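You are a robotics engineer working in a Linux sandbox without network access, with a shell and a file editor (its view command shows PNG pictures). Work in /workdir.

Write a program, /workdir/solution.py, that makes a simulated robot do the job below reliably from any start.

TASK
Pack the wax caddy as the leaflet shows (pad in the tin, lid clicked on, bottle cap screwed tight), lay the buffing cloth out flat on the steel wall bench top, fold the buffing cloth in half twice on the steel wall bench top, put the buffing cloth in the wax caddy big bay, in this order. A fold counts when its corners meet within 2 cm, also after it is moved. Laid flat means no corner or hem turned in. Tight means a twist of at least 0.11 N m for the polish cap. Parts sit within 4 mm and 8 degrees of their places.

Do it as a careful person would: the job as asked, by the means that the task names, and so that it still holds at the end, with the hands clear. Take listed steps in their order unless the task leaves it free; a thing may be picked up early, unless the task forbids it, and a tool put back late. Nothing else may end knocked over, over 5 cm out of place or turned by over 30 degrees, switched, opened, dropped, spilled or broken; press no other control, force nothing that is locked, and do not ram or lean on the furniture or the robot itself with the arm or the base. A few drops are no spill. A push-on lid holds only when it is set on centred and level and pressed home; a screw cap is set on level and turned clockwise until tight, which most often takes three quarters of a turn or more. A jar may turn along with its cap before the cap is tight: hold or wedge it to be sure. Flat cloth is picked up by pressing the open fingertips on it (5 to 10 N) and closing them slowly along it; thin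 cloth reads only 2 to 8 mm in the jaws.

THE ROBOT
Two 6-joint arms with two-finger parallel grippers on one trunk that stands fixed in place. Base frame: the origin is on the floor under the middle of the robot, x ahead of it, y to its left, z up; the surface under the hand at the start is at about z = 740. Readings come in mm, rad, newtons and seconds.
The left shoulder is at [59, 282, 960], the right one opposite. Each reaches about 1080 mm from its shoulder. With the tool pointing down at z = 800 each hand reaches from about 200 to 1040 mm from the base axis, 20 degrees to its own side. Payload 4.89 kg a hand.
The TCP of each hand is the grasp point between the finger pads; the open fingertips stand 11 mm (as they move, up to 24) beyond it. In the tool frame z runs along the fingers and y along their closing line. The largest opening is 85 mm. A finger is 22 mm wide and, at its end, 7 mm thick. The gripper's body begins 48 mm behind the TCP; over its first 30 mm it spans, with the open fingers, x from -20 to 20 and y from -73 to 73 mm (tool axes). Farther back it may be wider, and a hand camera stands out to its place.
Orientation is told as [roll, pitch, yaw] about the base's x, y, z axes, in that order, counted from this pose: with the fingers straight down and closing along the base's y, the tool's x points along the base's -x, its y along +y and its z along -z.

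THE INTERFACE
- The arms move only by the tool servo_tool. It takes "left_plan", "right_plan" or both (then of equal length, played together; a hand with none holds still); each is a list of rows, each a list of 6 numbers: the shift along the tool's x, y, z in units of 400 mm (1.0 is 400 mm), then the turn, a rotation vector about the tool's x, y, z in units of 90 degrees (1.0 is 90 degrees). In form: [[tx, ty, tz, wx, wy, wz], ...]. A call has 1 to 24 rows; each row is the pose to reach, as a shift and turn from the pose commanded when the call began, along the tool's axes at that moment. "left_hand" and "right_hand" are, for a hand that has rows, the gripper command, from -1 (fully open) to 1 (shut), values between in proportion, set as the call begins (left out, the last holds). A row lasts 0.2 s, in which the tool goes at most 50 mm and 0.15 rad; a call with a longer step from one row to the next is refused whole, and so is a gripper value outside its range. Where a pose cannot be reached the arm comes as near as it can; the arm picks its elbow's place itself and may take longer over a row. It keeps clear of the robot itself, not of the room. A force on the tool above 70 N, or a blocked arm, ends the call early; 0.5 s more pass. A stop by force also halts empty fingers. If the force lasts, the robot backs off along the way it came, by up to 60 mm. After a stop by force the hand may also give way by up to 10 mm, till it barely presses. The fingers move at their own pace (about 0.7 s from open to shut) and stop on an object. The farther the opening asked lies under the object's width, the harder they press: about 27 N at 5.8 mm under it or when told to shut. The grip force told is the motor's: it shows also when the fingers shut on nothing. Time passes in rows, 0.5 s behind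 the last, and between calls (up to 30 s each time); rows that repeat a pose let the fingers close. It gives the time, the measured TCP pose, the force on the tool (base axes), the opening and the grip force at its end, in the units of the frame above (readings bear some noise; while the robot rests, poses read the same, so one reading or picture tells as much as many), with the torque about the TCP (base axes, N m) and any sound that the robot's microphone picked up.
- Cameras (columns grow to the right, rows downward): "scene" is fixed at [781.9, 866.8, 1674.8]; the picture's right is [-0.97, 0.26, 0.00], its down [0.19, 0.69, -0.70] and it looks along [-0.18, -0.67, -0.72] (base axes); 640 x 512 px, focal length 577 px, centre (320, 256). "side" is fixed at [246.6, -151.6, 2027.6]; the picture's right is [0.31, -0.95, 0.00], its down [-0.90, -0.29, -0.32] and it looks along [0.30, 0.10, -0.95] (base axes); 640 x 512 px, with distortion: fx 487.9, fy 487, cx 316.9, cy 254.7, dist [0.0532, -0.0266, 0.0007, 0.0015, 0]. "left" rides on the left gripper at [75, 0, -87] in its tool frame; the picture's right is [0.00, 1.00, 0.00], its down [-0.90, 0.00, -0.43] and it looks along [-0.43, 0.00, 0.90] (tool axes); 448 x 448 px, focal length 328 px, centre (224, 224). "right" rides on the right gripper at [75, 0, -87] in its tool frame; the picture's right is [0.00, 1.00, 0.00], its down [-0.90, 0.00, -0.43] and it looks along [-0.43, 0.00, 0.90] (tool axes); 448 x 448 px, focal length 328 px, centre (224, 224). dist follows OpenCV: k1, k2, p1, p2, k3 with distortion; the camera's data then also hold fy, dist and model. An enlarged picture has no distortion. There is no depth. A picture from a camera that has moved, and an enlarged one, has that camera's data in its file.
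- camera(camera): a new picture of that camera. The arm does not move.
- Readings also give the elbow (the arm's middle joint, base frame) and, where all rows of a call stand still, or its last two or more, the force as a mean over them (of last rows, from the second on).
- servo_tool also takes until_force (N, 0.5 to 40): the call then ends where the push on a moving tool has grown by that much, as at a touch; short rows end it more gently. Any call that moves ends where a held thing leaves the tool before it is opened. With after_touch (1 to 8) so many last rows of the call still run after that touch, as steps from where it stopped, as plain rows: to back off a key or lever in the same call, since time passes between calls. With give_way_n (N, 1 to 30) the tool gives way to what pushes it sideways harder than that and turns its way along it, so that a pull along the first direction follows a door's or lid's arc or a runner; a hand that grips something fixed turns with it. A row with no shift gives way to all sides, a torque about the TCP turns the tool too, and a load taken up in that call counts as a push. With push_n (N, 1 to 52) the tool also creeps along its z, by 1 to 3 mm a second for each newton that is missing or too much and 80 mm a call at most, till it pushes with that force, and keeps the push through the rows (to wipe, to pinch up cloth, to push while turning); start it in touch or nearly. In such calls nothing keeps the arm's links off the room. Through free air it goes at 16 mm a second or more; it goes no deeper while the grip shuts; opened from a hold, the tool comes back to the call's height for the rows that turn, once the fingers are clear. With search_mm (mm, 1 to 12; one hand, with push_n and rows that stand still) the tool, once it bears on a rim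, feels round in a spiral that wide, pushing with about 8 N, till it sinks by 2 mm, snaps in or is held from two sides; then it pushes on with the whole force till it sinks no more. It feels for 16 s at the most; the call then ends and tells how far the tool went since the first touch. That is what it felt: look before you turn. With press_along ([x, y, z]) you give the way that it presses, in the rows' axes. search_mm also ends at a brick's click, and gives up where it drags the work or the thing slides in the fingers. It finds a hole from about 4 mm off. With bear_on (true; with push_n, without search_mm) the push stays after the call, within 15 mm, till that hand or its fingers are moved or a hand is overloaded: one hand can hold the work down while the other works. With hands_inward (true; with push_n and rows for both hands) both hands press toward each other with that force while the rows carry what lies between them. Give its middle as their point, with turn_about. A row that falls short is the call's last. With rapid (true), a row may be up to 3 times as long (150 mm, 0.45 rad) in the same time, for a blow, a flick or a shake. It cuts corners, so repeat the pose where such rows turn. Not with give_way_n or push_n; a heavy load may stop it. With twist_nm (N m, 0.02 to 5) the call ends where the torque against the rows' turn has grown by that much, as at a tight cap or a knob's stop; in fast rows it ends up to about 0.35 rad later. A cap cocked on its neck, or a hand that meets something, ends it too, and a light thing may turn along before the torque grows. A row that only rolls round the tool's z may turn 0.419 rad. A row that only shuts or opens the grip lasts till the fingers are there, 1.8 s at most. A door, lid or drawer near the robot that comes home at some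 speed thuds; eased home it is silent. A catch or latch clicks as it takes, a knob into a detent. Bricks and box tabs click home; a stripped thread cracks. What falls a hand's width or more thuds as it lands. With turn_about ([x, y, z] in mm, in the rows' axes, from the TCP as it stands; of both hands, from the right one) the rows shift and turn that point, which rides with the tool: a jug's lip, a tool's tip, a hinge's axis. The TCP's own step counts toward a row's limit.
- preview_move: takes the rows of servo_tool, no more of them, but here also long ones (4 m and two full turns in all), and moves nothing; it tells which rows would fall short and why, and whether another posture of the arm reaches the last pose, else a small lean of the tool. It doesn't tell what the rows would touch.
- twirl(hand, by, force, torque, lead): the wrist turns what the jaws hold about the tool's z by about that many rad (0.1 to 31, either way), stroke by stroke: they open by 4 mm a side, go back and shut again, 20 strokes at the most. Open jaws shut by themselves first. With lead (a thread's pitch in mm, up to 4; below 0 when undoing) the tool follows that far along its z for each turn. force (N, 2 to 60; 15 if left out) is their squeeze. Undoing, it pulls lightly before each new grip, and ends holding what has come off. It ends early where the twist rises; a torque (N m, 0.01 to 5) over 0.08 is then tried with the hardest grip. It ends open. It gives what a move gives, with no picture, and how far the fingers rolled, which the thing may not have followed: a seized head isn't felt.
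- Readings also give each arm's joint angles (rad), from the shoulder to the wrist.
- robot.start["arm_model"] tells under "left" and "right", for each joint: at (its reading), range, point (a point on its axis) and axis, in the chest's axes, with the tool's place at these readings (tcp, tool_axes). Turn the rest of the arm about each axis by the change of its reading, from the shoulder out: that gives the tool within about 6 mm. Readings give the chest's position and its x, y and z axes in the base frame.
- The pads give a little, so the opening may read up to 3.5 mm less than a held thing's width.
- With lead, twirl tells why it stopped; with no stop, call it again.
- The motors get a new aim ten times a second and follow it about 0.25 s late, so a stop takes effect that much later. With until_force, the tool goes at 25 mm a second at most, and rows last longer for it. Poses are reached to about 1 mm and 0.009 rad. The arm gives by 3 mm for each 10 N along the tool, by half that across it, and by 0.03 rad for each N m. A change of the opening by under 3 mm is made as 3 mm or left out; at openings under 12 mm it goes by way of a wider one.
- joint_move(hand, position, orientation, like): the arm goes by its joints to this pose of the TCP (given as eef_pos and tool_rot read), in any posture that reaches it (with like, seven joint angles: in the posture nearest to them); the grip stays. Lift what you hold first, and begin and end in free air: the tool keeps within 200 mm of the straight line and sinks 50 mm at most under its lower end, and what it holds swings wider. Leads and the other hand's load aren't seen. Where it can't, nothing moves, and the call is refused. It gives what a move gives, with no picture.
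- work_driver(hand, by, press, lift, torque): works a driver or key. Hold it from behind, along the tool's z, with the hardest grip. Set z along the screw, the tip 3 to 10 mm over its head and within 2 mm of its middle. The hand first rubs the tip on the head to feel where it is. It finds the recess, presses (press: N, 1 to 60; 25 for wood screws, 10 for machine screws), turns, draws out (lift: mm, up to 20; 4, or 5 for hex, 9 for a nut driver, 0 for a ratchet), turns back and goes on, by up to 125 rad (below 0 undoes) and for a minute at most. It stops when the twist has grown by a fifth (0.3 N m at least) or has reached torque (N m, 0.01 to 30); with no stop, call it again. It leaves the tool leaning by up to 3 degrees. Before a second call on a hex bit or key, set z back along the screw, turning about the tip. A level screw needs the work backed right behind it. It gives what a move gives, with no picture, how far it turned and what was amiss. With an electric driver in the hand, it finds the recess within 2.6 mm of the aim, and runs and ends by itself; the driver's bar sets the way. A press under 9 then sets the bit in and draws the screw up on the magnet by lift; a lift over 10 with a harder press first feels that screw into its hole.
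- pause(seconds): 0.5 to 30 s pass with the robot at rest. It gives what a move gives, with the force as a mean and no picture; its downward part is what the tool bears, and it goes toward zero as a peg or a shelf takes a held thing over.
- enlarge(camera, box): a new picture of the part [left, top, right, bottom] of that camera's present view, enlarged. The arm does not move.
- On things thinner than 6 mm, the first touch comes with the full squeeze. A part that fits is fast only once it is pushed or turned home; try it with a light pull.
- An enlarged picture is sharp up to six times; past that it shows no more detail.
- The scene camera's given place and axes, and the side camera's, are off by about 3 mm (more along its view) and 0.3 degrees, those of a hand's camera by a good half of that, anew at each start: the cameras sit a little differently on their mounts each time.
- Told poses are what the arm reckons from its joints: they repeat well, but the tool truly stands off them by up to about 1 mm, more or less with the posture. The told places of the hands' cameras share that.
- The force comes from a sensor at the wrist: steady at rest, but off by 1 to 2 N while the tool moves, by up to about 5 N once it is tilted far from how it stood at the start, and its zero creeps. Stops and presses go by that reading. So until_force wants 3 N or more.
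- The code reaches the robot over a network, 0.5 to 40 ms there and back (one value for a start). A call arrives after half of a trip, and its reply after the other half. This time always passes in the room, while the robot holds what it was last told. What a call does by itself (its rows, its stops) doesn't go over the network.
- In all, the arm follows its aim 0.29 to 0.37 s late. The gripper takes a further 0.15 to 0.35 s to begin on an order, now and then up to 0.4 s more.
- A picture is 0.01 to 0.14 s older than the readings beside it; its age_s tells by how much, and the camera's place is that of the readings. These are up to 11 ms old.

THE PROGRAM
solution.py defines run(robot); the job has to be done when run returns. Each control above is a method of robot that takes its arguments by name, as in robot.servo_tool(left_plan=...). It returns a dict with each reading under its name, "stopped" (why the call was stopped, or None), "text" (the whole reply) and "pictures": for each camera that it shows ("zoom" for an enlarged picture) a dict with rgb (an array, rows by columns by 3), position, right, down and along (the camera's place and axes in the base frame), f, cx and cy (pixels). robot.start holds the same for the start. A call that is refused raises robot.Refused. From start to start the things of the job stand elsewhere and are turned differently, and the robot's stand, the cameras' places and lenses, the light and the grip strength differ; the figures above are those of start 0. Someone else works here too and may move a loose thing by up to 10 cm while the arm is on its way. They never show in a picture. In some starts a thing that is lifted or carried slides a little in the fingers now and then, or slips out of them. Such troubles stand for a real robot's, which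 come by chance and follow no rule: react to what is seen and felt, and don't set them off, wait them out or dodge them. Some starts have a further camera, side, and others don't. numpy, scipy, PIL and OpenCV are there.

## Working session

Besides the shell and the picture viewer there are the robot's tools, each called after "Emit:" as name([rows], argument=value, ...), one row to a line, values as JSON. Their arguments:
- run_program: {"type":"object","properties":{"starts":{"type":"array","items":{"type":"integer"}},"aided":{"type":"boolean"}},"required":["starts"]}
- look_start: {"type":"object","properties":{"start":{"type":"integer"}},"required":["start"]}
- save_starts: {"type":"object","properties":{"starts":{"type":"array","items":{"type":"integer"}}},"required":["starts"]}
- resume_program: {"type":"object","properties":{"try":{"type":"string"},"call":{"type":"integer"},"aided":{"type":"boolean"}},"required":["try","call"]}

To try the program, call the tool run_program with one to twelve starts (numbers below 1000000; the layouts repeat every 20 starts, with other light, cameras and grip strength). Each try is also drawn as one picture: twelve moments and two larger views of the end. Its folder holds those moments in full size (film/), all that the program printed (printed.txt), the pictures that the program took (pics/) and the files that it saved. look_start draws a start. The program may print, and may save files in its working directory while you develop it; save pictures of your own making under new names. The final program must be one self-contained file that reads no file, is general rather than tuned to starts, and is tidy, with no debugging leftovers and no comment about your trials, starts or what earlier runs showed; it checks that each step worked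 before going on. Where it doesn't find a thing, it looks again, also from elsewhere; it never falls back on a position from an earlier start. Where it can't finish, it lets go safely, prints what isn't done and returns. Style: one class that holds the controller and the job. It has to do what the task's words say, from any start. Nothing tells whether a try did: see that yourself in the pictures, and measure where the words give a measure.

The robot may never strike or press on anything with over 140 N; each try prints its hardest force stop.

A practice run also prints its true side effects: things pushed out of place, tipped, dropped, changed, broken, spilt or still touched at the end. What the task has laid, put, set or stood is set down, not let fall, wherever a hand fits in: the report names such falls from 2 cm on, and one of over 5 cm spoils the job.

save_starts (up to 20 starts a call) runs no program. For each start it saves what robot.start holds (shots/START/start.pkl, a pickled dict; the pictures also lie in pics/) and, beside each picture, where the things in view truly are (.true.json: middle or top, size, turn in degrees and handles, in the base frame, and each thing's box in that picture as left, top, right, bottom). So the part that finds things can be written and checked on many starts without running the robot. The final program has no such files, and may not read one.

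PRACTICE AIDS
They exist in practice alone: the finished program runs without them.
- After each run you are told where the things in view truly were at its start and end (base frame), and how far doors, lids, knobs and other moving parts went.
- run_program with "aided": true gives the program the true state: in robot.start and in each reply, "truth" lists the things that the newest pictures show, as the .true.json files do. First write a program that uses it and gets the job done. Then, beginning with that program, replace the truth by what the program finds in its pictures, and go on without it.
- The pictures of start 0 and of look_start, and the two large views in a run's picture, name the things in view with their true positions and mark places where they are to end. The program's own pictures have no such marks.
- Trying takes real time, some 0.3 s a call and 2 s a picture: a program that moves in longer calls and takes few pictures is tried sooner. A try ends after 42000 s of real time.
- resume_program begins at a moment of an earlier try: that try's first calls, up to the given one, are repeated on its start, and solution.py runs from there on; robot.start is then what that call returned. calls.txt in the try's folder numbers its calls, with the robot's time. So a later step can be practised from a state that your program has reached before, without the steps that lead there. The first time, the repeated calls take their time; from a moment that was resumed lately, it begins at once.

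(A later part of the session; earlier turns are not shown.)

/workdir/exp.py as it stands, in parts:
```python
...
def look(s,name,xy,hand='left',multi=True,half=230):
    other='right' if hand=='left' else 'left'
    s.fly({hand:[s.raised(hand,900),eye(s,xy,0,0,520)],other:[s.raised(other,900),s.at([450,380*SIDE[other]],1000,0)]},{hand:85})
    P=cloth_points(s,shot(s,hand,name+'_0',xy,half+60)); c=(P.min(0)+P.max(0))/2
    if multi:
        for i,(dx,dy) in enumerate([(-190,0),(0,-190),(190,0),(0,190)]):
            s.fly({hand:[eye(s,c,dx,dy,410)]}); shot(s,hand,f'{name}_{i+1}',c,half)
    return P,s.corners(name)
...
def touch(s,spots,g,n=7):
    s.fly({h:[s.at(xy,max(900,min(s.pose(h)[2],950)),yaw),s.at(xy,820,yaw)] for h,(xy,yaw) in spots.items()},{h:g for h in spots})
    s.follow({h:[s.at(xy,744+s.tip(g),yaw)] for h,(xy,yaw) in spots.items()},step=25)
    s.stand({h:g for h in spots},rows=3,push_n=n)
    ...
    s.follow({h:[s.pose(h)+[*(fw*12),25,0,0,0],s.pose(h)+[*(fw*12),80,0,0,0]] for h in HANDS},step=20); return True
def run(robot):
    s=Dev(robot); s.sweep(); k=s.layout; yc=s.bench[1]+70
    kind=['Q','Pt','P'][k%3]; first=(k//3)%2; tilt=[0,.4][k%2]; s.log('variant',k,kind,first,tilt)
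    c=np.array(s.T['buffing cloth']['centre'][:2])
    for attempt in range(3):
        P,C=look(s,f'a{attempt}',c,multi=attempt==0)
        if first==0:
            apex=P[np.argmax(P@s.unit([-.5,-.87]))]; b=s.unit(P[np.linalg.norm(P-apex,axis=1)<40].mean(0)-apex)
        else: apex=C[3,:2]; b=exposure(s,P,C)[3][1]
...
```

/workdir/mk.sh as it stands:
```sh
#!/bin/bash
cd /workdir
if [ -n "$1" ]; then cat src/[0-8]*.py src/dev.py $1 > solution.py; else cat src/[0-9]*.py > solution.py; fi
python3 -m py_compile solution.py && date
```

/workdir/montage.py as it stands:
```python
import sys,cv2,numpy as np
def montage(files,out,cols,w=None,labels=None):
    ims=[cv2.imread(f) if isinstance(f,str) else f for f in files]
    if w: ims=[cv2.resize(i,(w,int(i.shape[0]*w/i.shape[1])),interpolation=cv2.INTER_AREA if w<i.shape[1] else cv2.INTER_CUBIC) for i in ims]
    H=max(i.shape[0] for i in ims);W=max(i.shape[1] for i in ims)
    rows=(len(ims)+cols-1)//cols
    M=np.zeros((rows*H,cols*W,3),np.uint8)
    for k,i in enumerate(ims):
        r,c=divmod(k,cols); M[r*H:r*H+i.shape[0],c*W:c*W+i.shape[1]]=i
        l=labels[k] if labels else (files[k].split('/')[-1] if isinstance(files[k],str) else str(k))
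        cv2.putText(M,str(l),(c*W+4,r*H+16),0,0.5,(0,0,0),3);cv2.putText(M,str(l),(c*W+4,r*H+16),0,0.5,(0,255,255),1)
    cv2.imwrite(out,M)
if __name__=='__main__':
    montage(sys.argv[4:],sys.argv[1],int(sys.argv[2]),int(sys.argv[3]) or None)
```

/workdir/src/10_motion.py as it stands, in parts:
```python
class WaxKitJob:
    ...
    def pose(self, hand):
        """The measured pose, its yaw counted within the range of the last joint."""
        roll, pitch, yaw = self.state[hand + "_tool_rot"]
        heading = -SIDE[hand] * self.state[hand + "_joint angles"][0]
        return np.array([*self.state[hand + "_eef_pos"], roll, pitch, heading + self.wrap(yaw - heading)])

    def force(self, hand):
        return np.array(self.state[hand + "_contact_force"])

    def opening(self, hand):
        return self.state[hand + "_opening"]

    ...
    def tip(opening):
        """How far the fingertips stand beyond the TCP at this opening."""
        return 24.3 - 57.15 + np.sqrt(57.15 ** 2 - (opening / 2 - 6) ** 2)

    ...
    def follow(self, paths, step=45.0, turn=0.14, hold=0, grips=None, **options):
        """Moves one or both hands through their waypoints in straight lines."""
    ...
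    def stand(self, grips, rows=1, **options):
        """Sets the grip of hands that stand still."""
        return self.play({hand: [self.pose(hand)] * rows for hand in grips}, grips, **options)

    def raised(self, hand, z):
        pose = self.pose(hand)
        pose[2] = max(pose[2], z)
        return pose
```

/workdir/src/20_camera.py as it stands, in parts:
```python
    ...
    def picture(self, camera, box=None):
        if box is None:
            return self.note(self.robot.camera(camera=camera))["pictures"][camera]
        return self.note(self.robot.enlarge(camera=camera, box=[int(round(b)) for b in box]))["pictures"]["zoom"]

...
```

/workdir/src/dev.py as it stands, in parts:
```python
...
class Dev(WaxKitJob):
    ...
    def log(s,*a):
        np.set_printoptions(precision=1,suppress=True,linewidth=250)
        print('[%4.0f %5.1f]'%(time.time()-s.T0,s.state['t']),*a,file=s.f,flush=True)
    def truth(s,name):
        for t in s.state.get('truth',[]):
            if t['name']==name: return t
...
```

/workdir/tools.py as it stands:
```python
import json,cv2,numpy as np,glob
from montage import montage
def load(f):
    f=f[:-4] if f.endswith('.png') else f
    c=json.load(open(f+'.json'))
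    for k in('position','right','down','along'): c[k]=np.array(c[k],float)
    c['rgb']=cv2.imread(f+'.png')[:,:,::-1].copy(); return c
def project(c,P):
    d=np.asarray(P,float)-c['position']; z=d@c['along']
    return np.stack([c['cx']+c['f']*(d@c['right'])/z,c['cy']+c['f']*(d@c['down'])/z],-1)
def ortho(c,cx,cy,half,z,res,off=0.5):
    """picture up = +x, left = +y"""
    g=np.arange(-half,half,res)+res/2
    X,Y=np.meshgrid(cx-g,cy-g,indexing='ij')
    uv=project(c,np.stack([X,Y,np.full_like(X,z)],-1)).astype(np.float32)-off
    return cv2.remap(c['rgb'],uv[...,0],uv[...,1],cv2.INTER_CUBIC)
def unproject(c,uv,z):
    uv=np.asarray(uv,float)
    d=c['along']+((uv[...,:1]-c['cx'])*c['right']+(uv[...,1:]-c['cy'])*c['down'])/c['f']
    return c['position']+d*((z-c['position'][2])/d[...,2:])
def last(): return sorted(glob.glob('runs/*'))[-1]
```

View /workdir/m1.png

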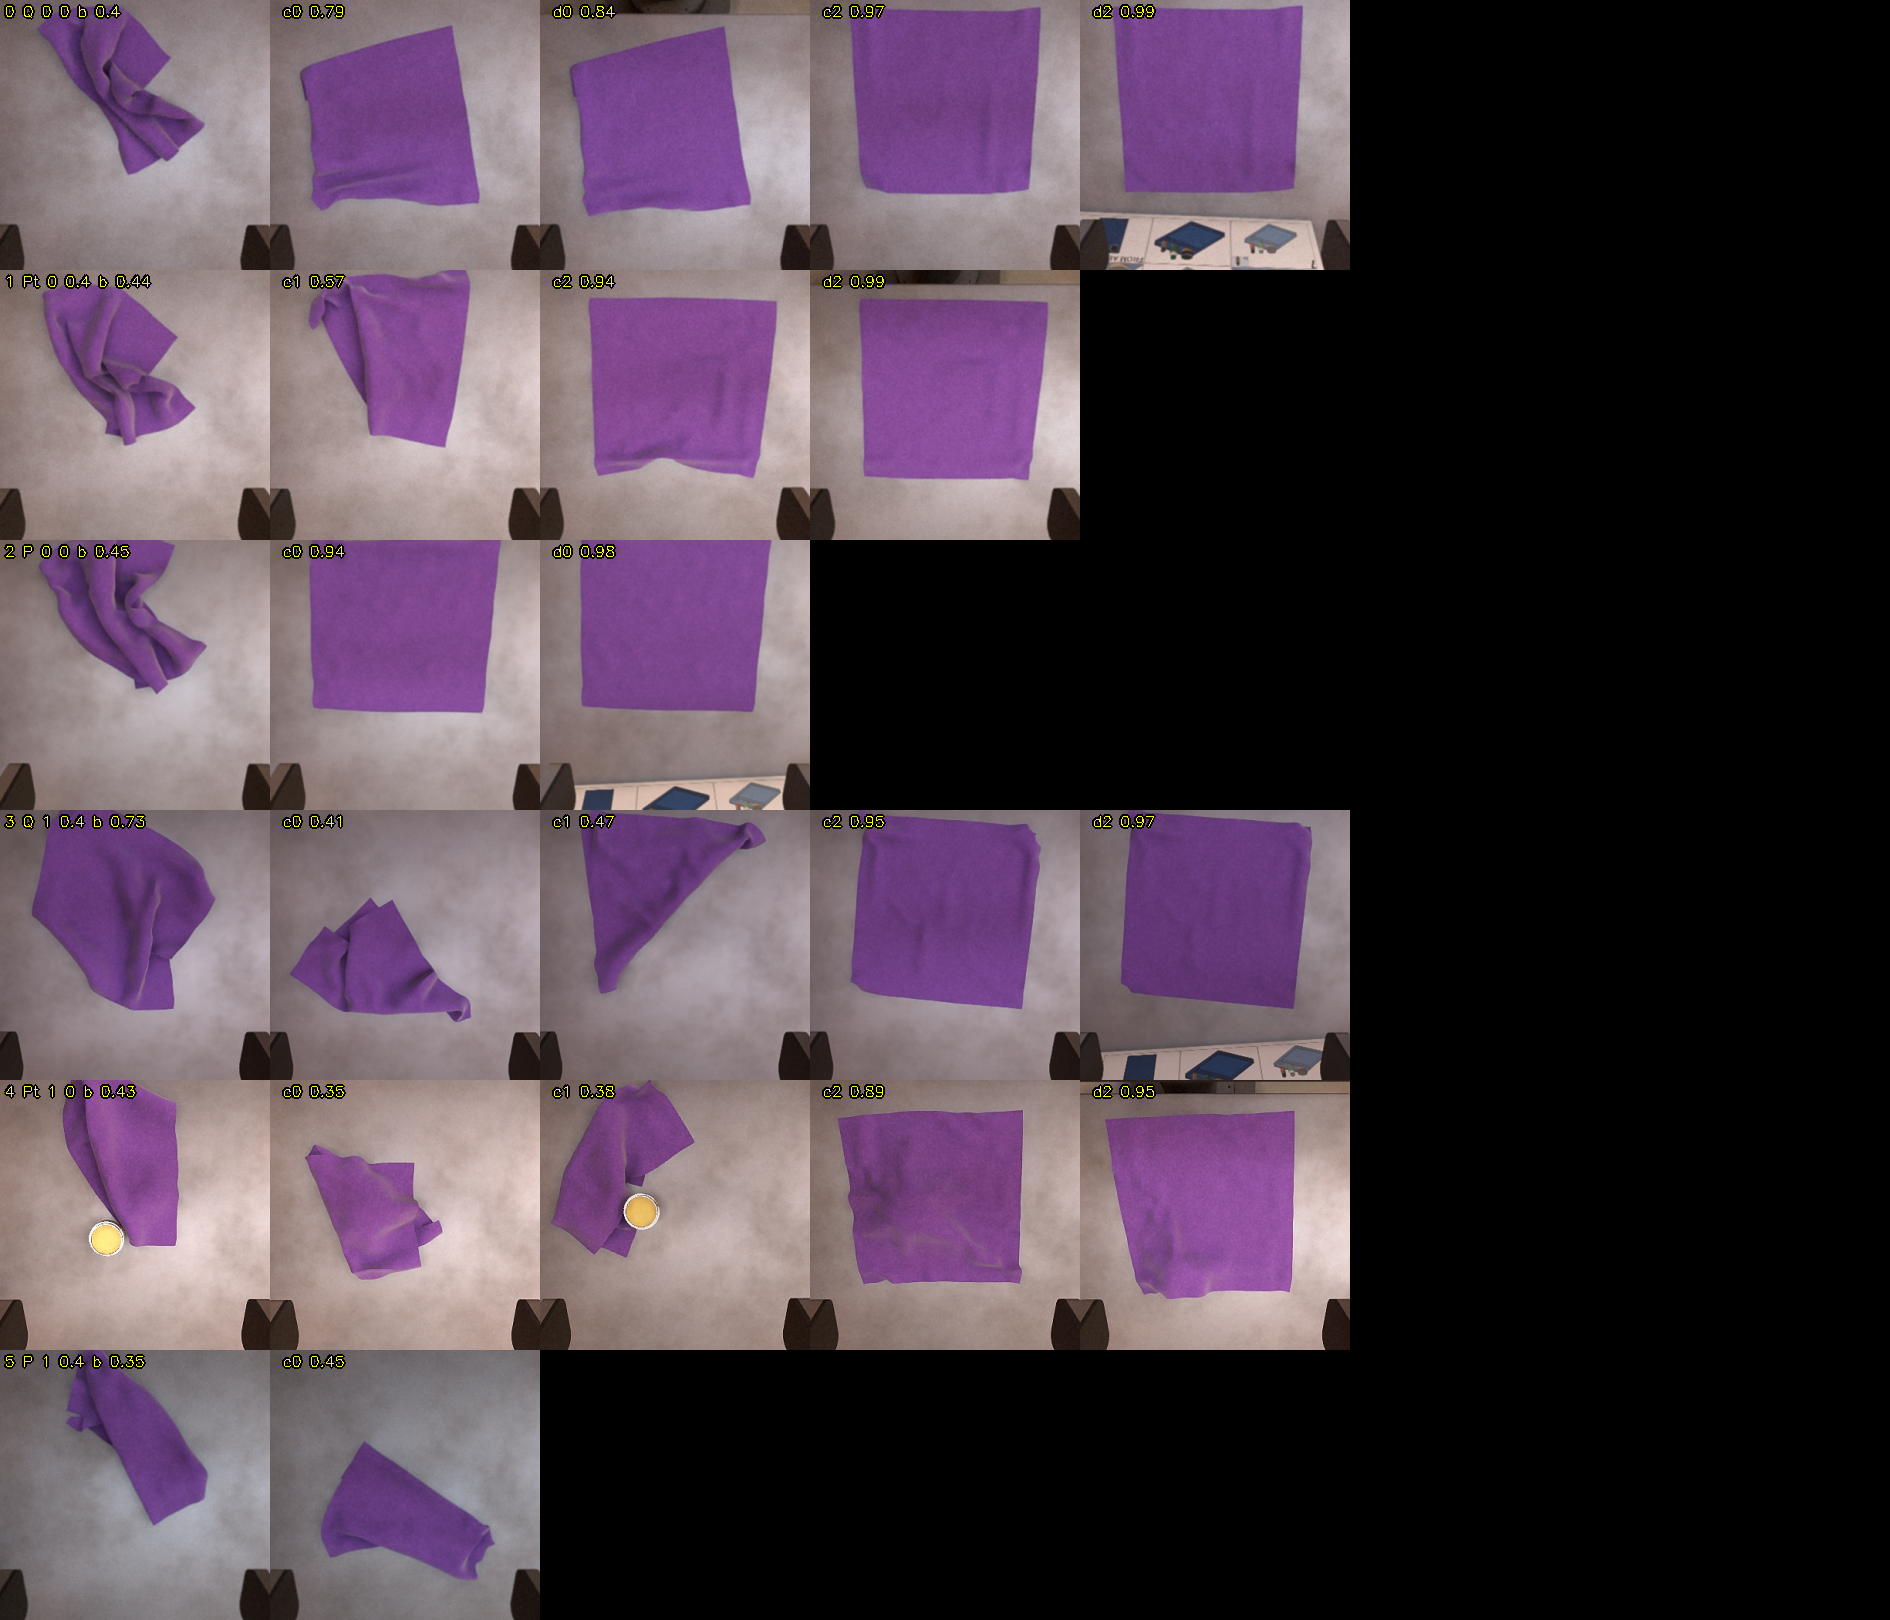

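View /workdir/m2.png

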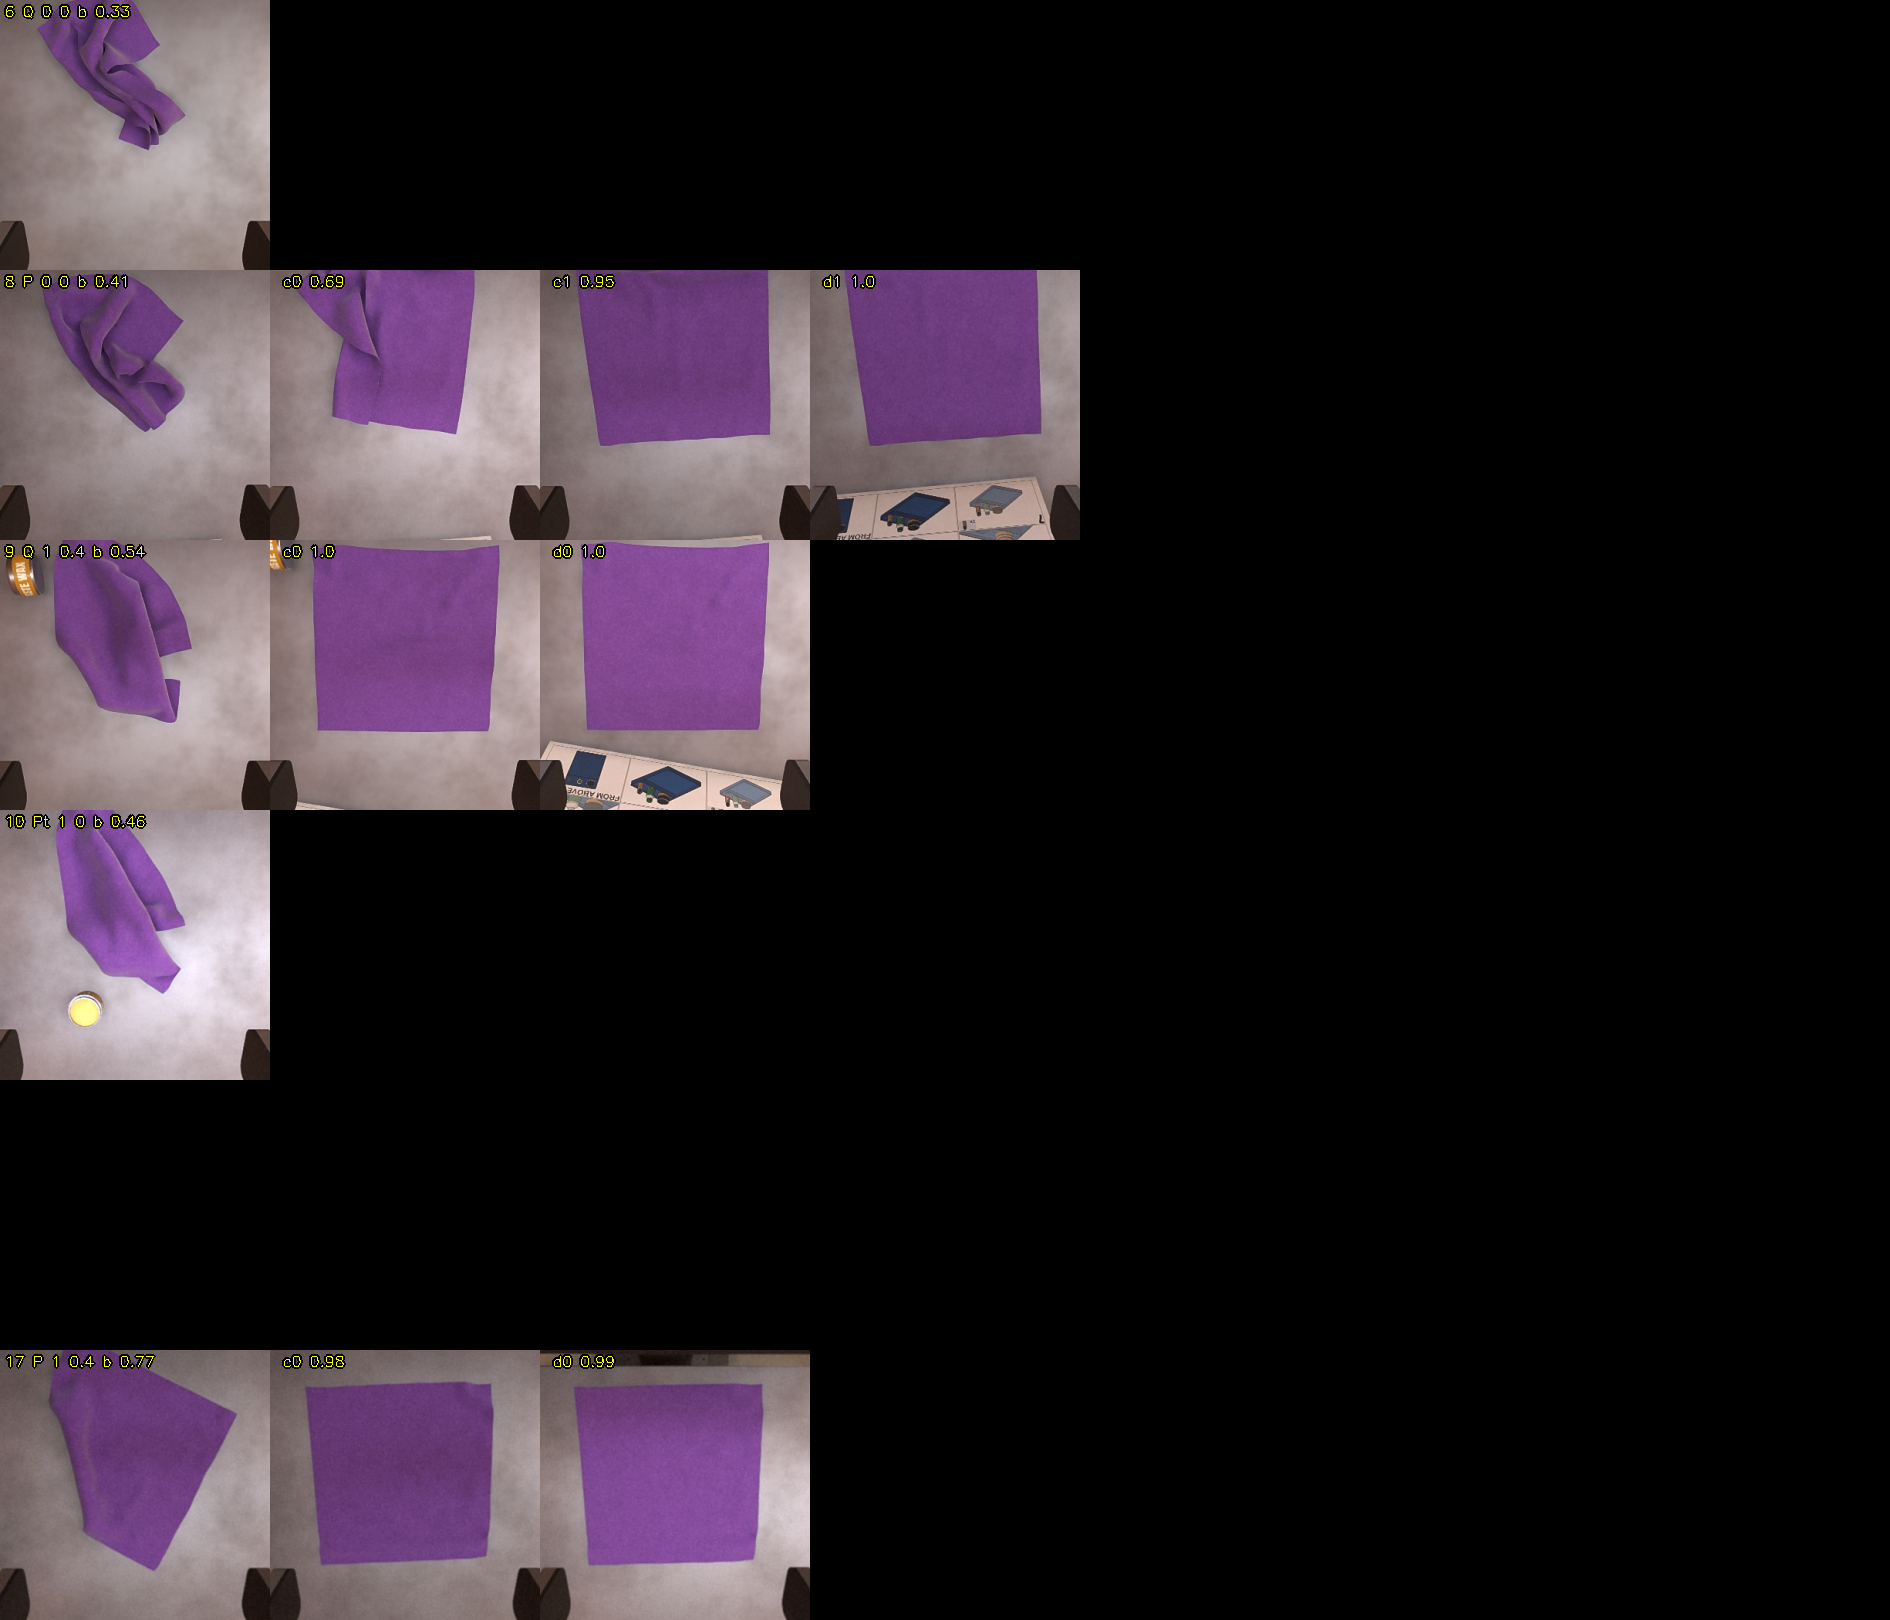

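```bash
cd /workdir; cat > lg.py <<'E'
import sys,re
d=sys.argv[1]
for k in sys.argv[3:]:
    print('==',k)
    for l in open(f'runs/{d}_start{k}/log.txt'):
        if re.search(sys.argv[2],l):
            l=re.sub(r'^\[ *\d+ +([\d.]+)\]',lambda m:str(int(float(m.group(1)))),l.rstrip()); l=re.sub(r' F\[[^]]*\]','',l); l=re.sub(r'(\d)\.\d([,\]])',r'\1\2',l); l=l.replace('array(','').replace('.]','').replace(', ',',')
            print(l[:200])
E
python3 lg.py 014 'variant|\] (d\d|f\d) ' 0 1 2 3 4 8 9 17; python3 lg.py 014 'variant|shut|expo|\] (b|c\dm?) ' 5 6 10 13; python3 - <<'E'
from tools import *
L=[];lab=[]
for t in ('f1','f2','f3'):
    for k in (0,1,2,3,4,8,9,17):
        c=load(f'runs/014_start{k}/{t}_0'); L.append(np.clip(c['rgb'][30:400,40:410,::-1]*1.3,0,255).astype(np.uint8)); lab.append(f"{k} {t} {c['cloth']['top_z']}")
montage(L,'m1.png',8,240,lab)
E
```

```text
== 0
64 variant 0 Q 0 0
157 d0 [[298,102,741],[588,158,741],[580,-121,741],[406,-139,741]] 0.84 758.0
227 d2 [[501,-130,741],[499,160,742],[790,163,741],[792,-126,759]] 0.99 759.0
251 f1 [[386,107,741],[386,113,743],[676,111,741],[678,107,741]] 0.52 754.0
280 f2 [[614,78,741],[594,96,741],[614,90,741],[630,65,741]] 0.27 769.0
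310 f3 [[731,-294,745],[711,-318,745],[733,-296,746],[736,-328,745]] 0.23 783.0
== 1
59 variant 1 Pt 0 0.4
194 d2 [[543,-114,741],[253,-106,741],[257,188,741],[549,175,741]] 0.99 749.0
221 f1 [[630,100,741],[335,100,741],[330,103,742],[624,105,743]] 0.52 753.0
250 f2 [[550,51,762],[500,-36,741],[545,97,752],[562,93,753]] 0.29 775.0
279 f3 [[726,-372,767],[721,-416,749],[723,-322,745],[723,-301,745]] 0.28 787.0
== 2
62 variant 2 P 0 0
149 d0 [[455,220,741],[747,207,741],[737,-86,741],[446,-60,741]] 0.98 750.0
179 f1 [[370,134,741],[658,160,743],[671,157,743],[405,141,741]] 0.5 757.0
206 f2 [[602,122,741],[599,150,741],[616,142,743],[600,124,742]] 0.28 769.0
234 f3 [[734,-262,745],[751,-252,746],[768,-260,748],[744,-264,745]] 0.27 774.0
== 3
62 variant 3 Q 1 0.4
226 d2 [[427,-103,745],[456,173,748],[746,163,741],[700,-118,741]] 0.97 752.0
254 f1 [[328,99,741],[358,88,744],[637,86,743],[606,79,744]] 0.5 763.0
279 f2 [[562,87,741],[522,61,749],[562,97,741],[536,85,749]] 0.25 764.0
307 f3 [[702,-323,745],[685,-342,756],[703,-312,768],[687,-321,766]] 0.24 777.0
== 4
60 variant 4 Pt 1 0
203 d2 [[504,207,741],[508,-49,741],[219,-96,741],[206,200,741]] 0.95 782.0
229 f1 [[581,131,741],[534,92,742],[249,136,743],[289,161,741]] 0.46 771.0
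257 f2 [[520,142,741],[469,106,749],[470,132,741],[441,158,741]] 0.23 778.0
287 f3 [[662,-250,745],[630,-290,758],[626,-276,745],[624,-273,745]] 0.25 783.0
== 8
60 variant 8 P 0 0
178 d1 [[638,289,741],[657,-5,741],[364,-27,743],[343,262,741]] 1.0 747.0
205 f1 [[578,213,742],[572,208,741],[281,207,741],[283,211,747]] 0.5 753.0
234 f2 [[514,201,742],[513,196,741],[506,198,742],[489,206,741]] 0.27 766.0
262 f3 [[654,-210,745],[659,-229,745],[612,-230,745],[659,-262,745]] 0.22 780.0
== 9
59 variant 9 Q 1 0.4
150 d0 [[434,119,741],[731,120,743],[732,-177,741],[438,-169,744]] 1.0 747.0
174 f1 [[330,53,742],[627,52,745],[632,48,742],[335,48,741]] 0.51 754.0
201 f2 [[542,48,741],[560,41,742],[602,-9,743],[500,-75,741]] 0.33 776.0
232 f3 [[684,-352,745],[717,-354,745],[743,-421,754],[716,-496,745]] 0.29 794.0
== 17
62 variant 17 P 1 0.4
155 d0 [[497,165,741],[507,-126,743],[212,-133,741],[208,164,742]] 0.99 746.0
183 f1 [[573,102,743],[579,98,741],[282,103,742],[283,103,744]] 0.51 754.0
211 f2 [[505,96,745],[508,97,743],[510,98,741],[497,100,741]] 0.26 760.0
240 f3 [[649,-305,751],[658,-309,747],[659,-305,745],[639,-304,745]] 0.25 769.0
== 5
63 variant 5 P 1 0.4
80 shut | l [803,360,767] o7.6 g29.2 | r [450,-380,999] o85.1 g0.0
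102 b [[442,-96,746],[503,62,741],[568,113,744],[422,-96,741]] 0.35 766.0
102 expo [0.11,0,0,0.15] pair 2 3 P
113 shut | l [537,100,768] o3.6 g31.4 | r [411,-63,767] o2.8 g7.9
136 c0 [[562,-81,741],[634,109,741],[703,155,743],[699,-107,741]] 0.45 767.0
136 expo [0.29,0.74,0.33,0.03] pair 0 3 P
143 shut | l [571,-41,930] o0.0 g25.3 | r [665,-94,937] o0.0 g24.7
151 c1m [[562,-81,741],[634,109,741],[703,155,743],[699,-107,741]] 0.45 767.0
151 expo [0.29,0.75,0.31,0.02] pair 0 3 P
159 shut | l [574,-45,924] o0.0 g21.9 | r [665,-98,917] o0.0 g25.1
167 c2m [[562,-81,741],[634,109,741],[703,155,743],[699,-107,741]] 0.45 767.0
167 expo [0.28,0.74,0,0.03] pair 0 3 P
175 shut | l [573,-44,920] o0.0 g24.7 | r [665,-97,914] o0.0 g24.6
184 c3m [[562,-81,741],[634,109,741],[703,155,743],[699,-107,741]] 0.45 767.0
== 6
57 variant 6 Q 0 0
73 shut | l [651,215,767] o0.0 g32.2 | r [449,-379,999] o85.1 g0.1
88 shut | l [654,221,767] o4.9 g3.4 | r [449,-380,999] o85.1 g0.1
104 b [[434,109,741],[490,48,754],[278,-90,744],[325,67,741]] 0.33 788.0
104 expo [0.03,0,0.51,0] pair 0 3 Q
110 shut | l [423,86,896] o0.0 g32.8 | r [337,9,919] o0.0 g32.4
115 c0m [[434,109,741],[490,48,754],[278,-90,744],[325,67,741]] 0.33 788.0
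115 expo [0.07,0.31,0.52,0.02] pair 0 3 Q
122 shut | l [430,89,849] o0.0 g31.0 | r [329,-1,786] o0.0 g32.2
126 c1m [[434,109,741],[490,48,754],[278,-92,744],[314,66,741]] 0.34 785.0
126 expo [0.06,0.27,0.28,0.17] pair 0 3 Q
130 shut | l [426,82,874] o0.0 g32.3 | r [320,-7,808] o0.0 g32.7
134 c2m [[434,109,741],[490,48,754],[278,-92,744],[314,66,741]] 0.34 785.0
134 expo [0.02,0.29,0.28,0.15] pair 0 3 Q
138 shut | l [422,75,891] o0.0 g29.2 | r [324,-5,811] o0.0 g32.4
142 c3m [[434,109,741],[490,48,754],[278,-92,744],[314,66,741]] 0.34 785.0
== 10
62 variant 10 Pt 1 0
81 shut | l [669,381,765] o2.6 g6.9 | r [449,-380,1000] o85.1 g0.1
102 b [[411,95,755],[490,82,743],[440,-11,741],[224,-95,742]] 0.46 782.0
102 expo [0.23,0.23,0.66,0.18] pair 0 3 Pt
114 shut | l [403,60,767] o0.0 g32.5 | r [255,-83,766] o2.6 g9.1
120 c0m [[414,92,741],[484,84,743],[435,-14,741],[221,-102,742]] 0.46 774.0
120 expo [0.05,0.26,0.66,0.16] pair 0 3 Pt
131 shut | l [404,59,768] o0.0 g33.8 | r [252,-88,765] o2.6 g4.2
137 c1m [[412,93,741],[485,80,743],[432,-22,741],[219,-101,743]] 0.47 774.0
137 expo [0.04,0.32,0.67,0.22] pair 0 3 Pt
148 shut | l [404,59,768] o0.0 g34.2 | r [251,-90,765] o2.6 g14.8
154 c2m [[411,94,741],[486,80,743],[429,-27,741],[220,-102,743]] 0.46 774.0
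154 expo [0.03,0.34,0.66,0.21] pair 0 3 Pt
162 shut | l [402,60,768] o0.0 g33.9 | r [252,-89,765] o2.3 g41.7
168 c3m [[410,95,741],[486,81,743],[428,-33,741],[221,-103,743]] 0.47 773.0
== 13
61 variant 13 Pt 0 0.4
78 shut | l [748,230,767] o1.2 g23.5 | r [450,-380,999] o85.2 g0.0
94 b no cloth truth
```

View /workdir/m1.png

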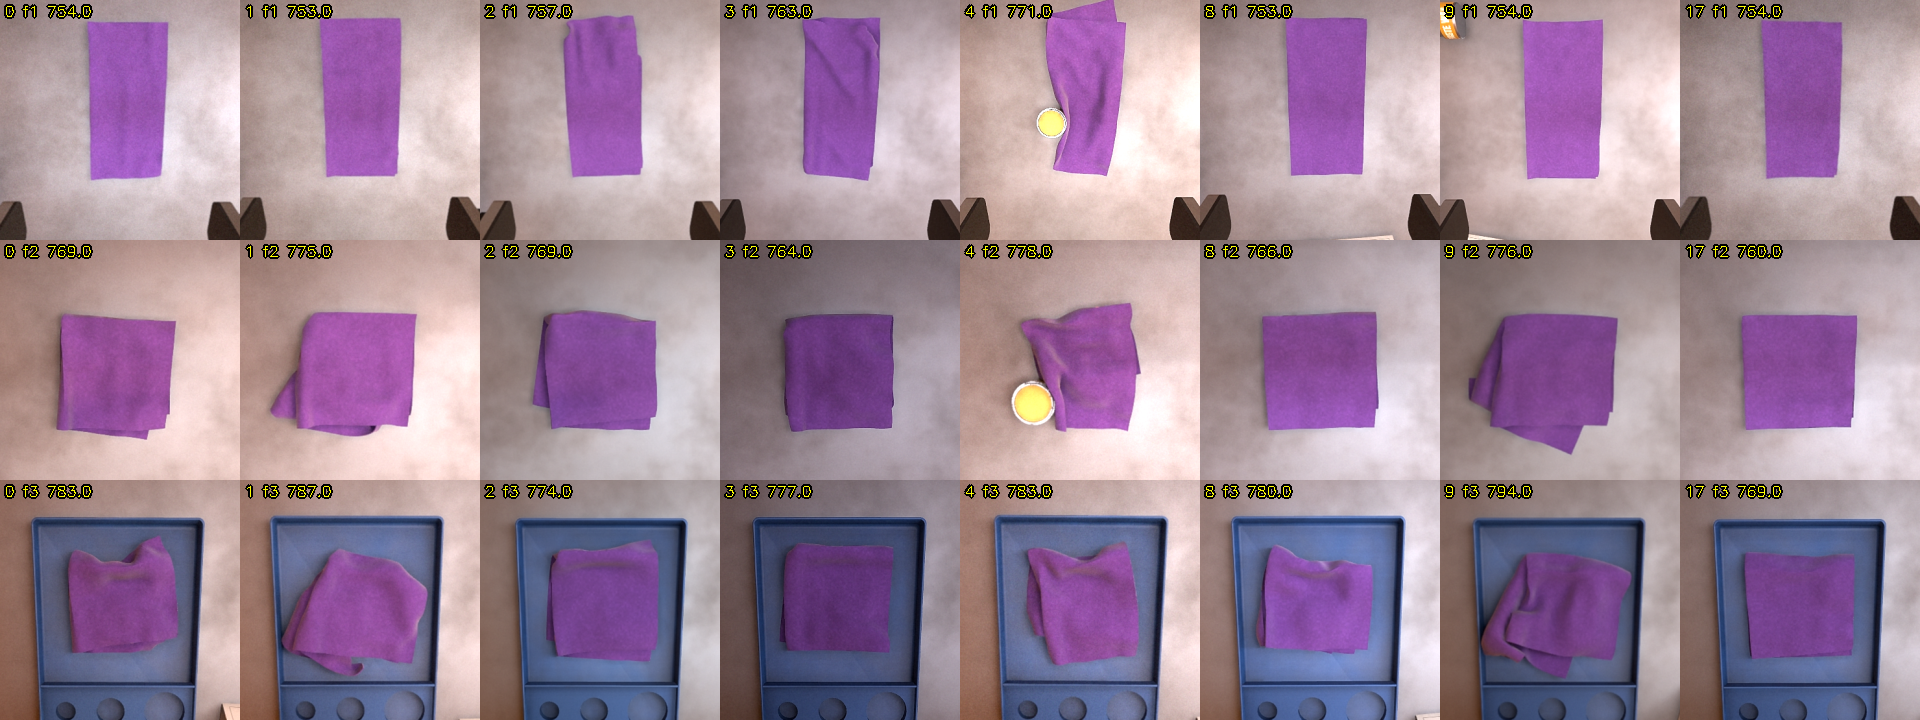

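```bash
cd /workdir; for k in 0 1 2 3 4 8 9 17; do python3 lg.py 014 '.' $k | tail -n 13 | grep -E "shut|folded|bay|spots" | sed -E 's/\[[0-9,-]*\]//g' | tr '\n' ';' | sed -E 's/spots[^}]*\}//g; s/  +/ /g' | cut -c1-420; echo " <- $k"; done; python3 lg.py 014 'expo|shut|lifted|taut|width|laid|open|spread|on |hauled' 0 3 | sed -E 's/stopped in row/row/; s/the force on the.*//'; tail -3 runs/014_start13/log.txt | cut -c1-200
```

```text
232 36;234 shut | l o2.4 g26.6 | r o2.4 g26.5;240 folded | l o2.4 g27.5 | r o2.4 g26.9;256 40;262 shut | l o2.4 g26.7 | r o3.5 g6.6;267 folded | l o2.4 g26.8 | r o3.5 g7.5;285 44;287 shut | l o24.3 g0.1 | r o7.6 g23.9;296 in bay | l o24.3 g0.1 | r o4.9 g16.7;
 <- 0
199 36;202 shut | l o2.3 g26.0 | r o2.3 g25.2;208 folded | l o2.3 g26.1 | r o2.3 g25.9;228 40;234 shut | l o3.6 g3.4 | r o3.2 g2.9;239 folded | l o2.3 g26.0 | r o2.0 g25.4;256 44;259 shut | l o24.4 g0.0 | r o4.0 g25.8;267 in bay | l o24.4 g0.0 | r o4.0 g25.8;
 <- 1
154 36;160 shut | l o2.8 g12.2 | r o4.1 g10.1;166 folded | l o2.8 g12.6 | r o2.0 g42.8;183 40;189 shut | l o2.8 g11.5 | r o2.4 g15.6;194 folded | l o2.8 g11.5 | r o2.4 g15.0;211 50;213 shut | l o23.7 g0.0 | r o3.2 g42.9;222 in bay | l o23.7 g0.1 | r o3.2 g42.5;
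 <- 2
231 36;237 shut | l o2.3 g6.1 | r o2.3 g26.7;242 folded | l o2.3 g5.7 | r o2.3 g26.7;260 40;261 shut | l o4.3 g26.7 | r o2.0 g26.9;266 folded | l o3.5 g27.1 | r o2.0 g27.4;284 50;286 shut | l o23.5 g0.2 | r o3.2 g27.2;295 in bay | l o23.5 g0.1 | r o3.2 g27.1;
 <- 3
208 36;212 shut | l o2.1 g36.6 | r o2.4 g36.2;217 folded | l o2.1 g37.0 | r o2.4 g36.3;235 40;241 shut | l o3.3 g37.4 | r o2.4 g9.1;246 folded | l o3.3 g36.9 | r o2.4 g8.6;262 44;266 shut | l o24.0 g0.0 | r o3.9 g36.7;274 in bay | l o24.0 g0.0 | r o3.9 g37.1;
 <- 4
183 36;189 shut | l o2.7 g9.5 | r o2.7 g7.4;194 folded | l o2.7 g9.6 | r o2.7 g6.5;210 40;216 shut | l o2.7 g6.9 | r o5.7 g5.3;221 folded | l o2.7 g6.6 | r o4.5 g20.9;239 44;242 shut | l o23.7 g0.1 | r o6.9 g11.9;251 in bay | l o23.7 g0.1 | r o4.8 g20.8;
 <- 8
154 36;157 shut | l o2.6 g39.2 | r o2.6 g42.3;162 folded | l o2.6 g39.2 | r o2.6 g42.3;179 40;185 shut | l o2.9 g8.3 | r o2.9 g6.9;190 folded | l o2.9 g8.4 | r o2.9 g7.2;206 44;212 shut | l o23.7 g0.1 | r o4.8 g6.4;221 in bay | l o23.7 g0.0 | r o2.9 g43.2;
 <- 9
160 36;166 shut | l o2.5 g40.3 | r o2.8 g11.7;171 folded | l o2.5 g41.1 | r o2.8 g11.5;188 40;194 shut | l o3.9 g14.0 | r o4.5 g11.1;198 folded | l o3.9 g14.3 | r o4.5 g10.8;216 44;219 shut | l o24.1 g0.0 | r o6.4 g34.4;228 in bay | l o24.1 g0.0 | r o6.4 g33.8;
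 <- 17
== 0
81 shut | l [758,218,766] o3.2 g26.9 | r [450,-380,1000] o84.8 g0.1
98 expo [0.56,0.02,0.53,0.03] pair 1 2 Q
109 shut | l [602,14,765] o4.9 g2.9 | r [415,-89,767] o2.7 g11.5
114 lifted | l [530,127,1086] o2.4 g26.8 | r [531,-76,1086] o2.4 g10.8
116 taut | l [529,134,1086] o2.4 g26.7 | r [530,-83,1087] o2.4 g10.6 row 4 (right hand): 
116 width 218.40146519655033
121 laid | l [660,132,765] o2.4 g26.6 | r [662,-81,767] o1.9 g26.4
123 open | l [660,132,763] o40.8 g0.6 | r [660,-82,765] o40.0 g0.1
126 spread | l [659,153,763] o40.0 g0.7 | r [661,-104,765] o40.8 g0.1
142 on | l [426,80,765] o10.5 g0.1 | r [493,-118,767] o10.0 g0.3
145 hauled | l [318,83,765] o10.5 g0.0 | r [383,-121,767] o10.0 g0.1
157 expo [0.06,0.01,0.51,0.22] pair 1 0 Q
168 shut | l [560,141,765] o2.7 g6.9 | r [330,97,765] o0.0 g21.7
173 expo [0,0.01,0.52,0.21] pair 1 0 Q
184 shut | l [562,141,765] o4.3 g9.1 | r [347,100,766] o3.5 g11.3
189 lifted | l [529,131,1088] o2.7 g4.9 | r [530,-81,1084] o2.7 g8.8
190 taut | l [529,131,1088] o3.2 g5.6 | r [529,-82,1084] o2.7 g9.0 row 3 (left hand): 
190 width 214.30058329365323
195 laid | l [400,131,765] o2.7 g5.0 | r [400,-80,766] o2.7 g9.1
197 open | l [400,131,764] o40.0 g0.1 | r [400,-80,764] o40.0 g1.1
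199 spread | l [400,152,763] o40.5 g1.2 | r [401,-102,764] o40.0 g0.7
213 on | l [652,150,765] o10.5 g0.5 | r [649,-89,766] o9.2 g0.1
216 hauled | l [761,153,765] o10.5 g0.1 | r [759,-92,766] o9.2 g0.0
234 shut | l [779,17,765] o2.4 g26.6 | r [513,15,765] o2.4 g26.5
262 shut | l [535,103,766] o2.4 g26.7 | r [535,-23,766] o3.5 g6.6
287 shut | l [449,379,999] o24.3 g0.1 | r [502,19,769] o7.6 g23.9
== 3
82 shut | l [713,357,765] o2.9 g5.8 | r [450,-380,1000] o85.3 g0.0
105 expo [0.76,0.04,0.75,0.13] pair 1 2 Q
116 shut | l [591,48,765] o2.9 g11.8 | r [398,-44,765] o2.0 g26.4
120 lifted | l [480,127,1086] o2.9 g11.7 | r [479,-78,1087] o2.0 g26.6
121 taut | l [479,136,1086] o2.9 g11.2 | r [478,-86,1088] o2.0 g26.5 row 5 (left hand): 
121 width 223.20080645015602
126 laid | l [609,132,766] o2.9 g12.1 | r [611,-84,766] o2.0 g26.8
128 open | l [610,132,763] o40.0 g0.7 | r [612,-84,764] o40.3 g0.1
130 spread | l [610,155,763] o40.3 g1.4 | r [612,-106,763] o40.9 g1.5
142 expo [0.05,0.01,0.05,0.15] pair 1 2 Q
150 shut | l [627,122,765] o7.2 g18.1 | r [478,-11,766] o4.3 g27.4
154 lifted | l [480,121,1087] o2.9 g6.8 | r [481,-69,1086] o4.1 g26.7
156 taut | l [480,130,1088] o2.9 g7.4 | r [481,-79,1087] o4.3 g26.9 row 4 (right hand): 
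156 width 210.20401994253106
161 laid | l [349,126,766] o3.2 g7.1 | r [350,-75,767] o4.1 g26.6
163 open | l [349,126,763] o40.3 g0.3 | r [350,-76,764] o40.3 g1.0
164 spread | l [350,148,763] o40.9 g0.9 | r [351,-97,764] o40.9 g1.7
176 expo [0,0.01,0.15,0] pair 1 2 Q
183 shut | l [345,143,765] o1.7 g26.6 | r [341,-85,765] o9.6 g25.5
187 lifted | l [480,133,1087] o2.0 g27.0 | r [479,-84,1087] o9.3 g24.8
189 taut | l [479,135,1087] o2.0 g26.7 | r [479,-85,1088] o9.3 g24.5 row 3 (left hand): 
189 width 220.80002264492637
194 laid | l [351,131,766] o2.0 g27.1 | r [350,-83,766] o9.3 g25.0
196 open | l [351,131,763] o40.0 g1.0 | r [350,-83,764] o40.3 g0.1
197 spread | l [351,154,762] o40.0 g0.0 | r [350,-105,764] o40.9 g1.2
213 on | l [616,139,765] o10.4 g0.0 | r [571,-115,765] o9.9 g0.0
216 hauled | l [725,142,765] o10.4 g0.1 | r [680,-117,765] o9.9 g0.0
237 shut | l [711,22,765] o2.3 g6.1 | r [454,35,765] o2.3 g26.7
261 shut | l [481,88,768] o4.3 g26.7 | r [481,-34,765] o2.0 g26.9
286 shut | l [449,380,999] o23.5 g0.2 | r [425,24,767] o3.2 g27.2
[ 225  78.2] shut | l [748.0, 230.5, 767.4] F[0.6, -1.4, 6.6] o1.2 g23.5 | r [450.0, -380.8, 999.9] F[0.2, -0.5, -0.4] o85.2 g0.0  
[ 257  82.1] brought | l [409.5, -85.3, 768.3] F[0.7, -0.7, 0.6] o0.0 g13.7 | r [450.1, -380.9, 999.8] F[0.4, -0.3, -0.8] o85.2 g0.0  
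[ 295  94.0] b no cloth truth
```

```bash
cd /workdir
mkdir -p exps; cp exp.py exps/v2.py; for k in 9 17; do grep -E " f1 " runs/014_start$k/log.txt | cut -c1-20; done; awk '$2>173 && $2<176' runs/014_start9/calls.txt; awk '$2>182 && $2<185' runs/014_start17/calls.txt
python3 - <<'E'
s=open('exps/v2.py').read()
head=s[:s.index('def run(robot):')]
open('exp.py','w').write(head+'''
def truthnow(s):
    for cam in ('left','right','scene'):
        s.picture(cam); c=s.truth('buffing cloth')
        if c: return np.array(c['own_corners'])
def run(robot):
    s=Dev(robot); C=truthnow(s); s.log(C.round().tolist())
    near=np.argsort(C[:,0])[:2]; top=near[np.argmax(C[near,2])]; bot=near[np.argmin(C[near,2])]
    mate=lambda i:max([(i+1)%4,(i+3)%4],key=lambda j:C[j,0])
    pairs=[(top,mate(top)),(bot,mate(bot))]; span=lambda C:np.array([np.linalg.norm(C[a,:2]-C[b,:2]) for a,b in pairs])
    T=[(40,7,12,'p'),(40,3,12,'p'),(40,15,12,'p'),(40,30,12,'p'),(60,7,12,'p'),(80,7,12,'p'),(40,7,12,'fast'),(40,7,12,'step'),(40,7,28,'p'),(60,15,20,'p'),(40,7,4,'p'),(60,3,20,'p')]
    for g,n,inset,mode in T:
        c=C[:,:2].mean(0); xy=np.array([c[0],c[1]-inset])
        touch(s,{'left':(xy,-np.pi/2)},g,n); s.stand({'left':g},rows=3,push_n=n); z0=s.pose('left')[2]-s.tip(g); t=s.state['t']; F=s.force('left')[2]
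        C0=truthnow(s)
        if mode=='p': s.stand({'left':0},rows=2,push_n=n)
        elif mode=='fast': s.stand({'left':0},rows=5)
        else:
            for w in (32,24,16,0): s.stand({'left':w},rows=1,push_n=n)
        C1=truthnow(s); o=s.opening('left'); gf=s.state['left_grip_force']; t=s.state['t']-t
        s.stand({'left':g},rows=3,push_n=n); s.follow({'left':[s.raised('left',830)]},step=25)
        C=truthnow(s)
        s.log(g,n,inset,mode,'| z0 %.1f F %.0f t %.1f o %.1f g %.0f'%(z0,F,t,o,gf),'before',span(C0),'gather top,bot',span(C0)-span(C1),'after',span(C),'y',C[:,1].round())
    look(s,'e',C[:,:2].mean(0)-[0,70],multi=False)
''')
E
./mk.sh exp.py; python3 mock.py 0 2>&1 | tail -1
```

```text
[ 696 174.4] f1 [[33
[ 755 183.1] f1 [[57
112 174.4 s servo_tool
113 174.5 s enlarge
112 183.1 s servo_tool
113 183.2 s enlarge
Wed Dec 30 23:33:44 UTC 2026
mock ok 126 calls 95 s
```

Emit:
resume_program(try="014_start9", call=112, aided=true)

```text
start 9: the program ran to its end; ended at 341 s after 126 calls; force stops 0; side effects: wx pad on the floor; wx lid on the floor; picture: runs/015_start9/film.png
truly, at the start (base frame, mm): paste wax tin middle [349.0, 9.0, 759.0], turned -133.0 degrees; polish bottle middle [599.0, 415.0, 784.0], turned -73.0 degrees; detail brush middle [533.0, 104.0, 778.0], turned 96.0 degrees; applicator pad middle [615.0, 2.0, 748.0], turned 41.0 degrees; wax tin lid middle [465.0, -93.0, 752.0], turned 160.0 degrees; polish cap middle [410.0, 306.0, 748.0], turned 168.0 degrees; buffing cloth middle [750.0, 256.0, 756.0], its own corners [[792.0, 294.0, 741.0], [835.0, 230.0, 764.0], [659.0, 217.0, 742.0], [714.0, 344.0, 741.0]], 30% lying open; steel wall bench top top [630.0, -95.0, 740.0], turned -90.0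 degrees; wax caddy big bay top [641.0, -430.0, 744.0], turned -90.0 degrees; wax caddy middle [680.0, -430.0, 755.0], turned -90.0 degrees; leaflet middle [883.0, -51.0, 873.0], turned -100.0 degrees
truly, at the end (base frame, mm): paste wax tin middle [339.0, -217.0, 767.0], turned -179.0 degrees; polish bottle middle [419.0, 671.0, 759.0], turned 2.0 degrees; detail brush middle [507.0, 520.0, 753.0], turned 76.0 degrees; applicator pad middle [327.0, -774.0, 8.0], turned 29.0 degrees; wax tin lid middle [311.0, -839.0, 12.0], turned 164.0 degrees; polish cap middle [591.0, 729.0, 749.0], turned -84.0 degrees; buffing cloth middle [487.0, 9.0, 745.0], its own corners [[376.0, 91.0, 743.0], [582.0, 99.0, 745.0], [586.0, 101.0, 742.0], [378.0, 86.0, 741.0]], 45% lying open; steel wall bench top top [630.0, -95.0, 740.0], turned -90.0 degrees; wax caddy big bay top [641.0, -430.0, 744.0], turned -90.0 degrees; wax caddy middle [680.0, -430.0, 755.0], turned -90.0 degrees
```

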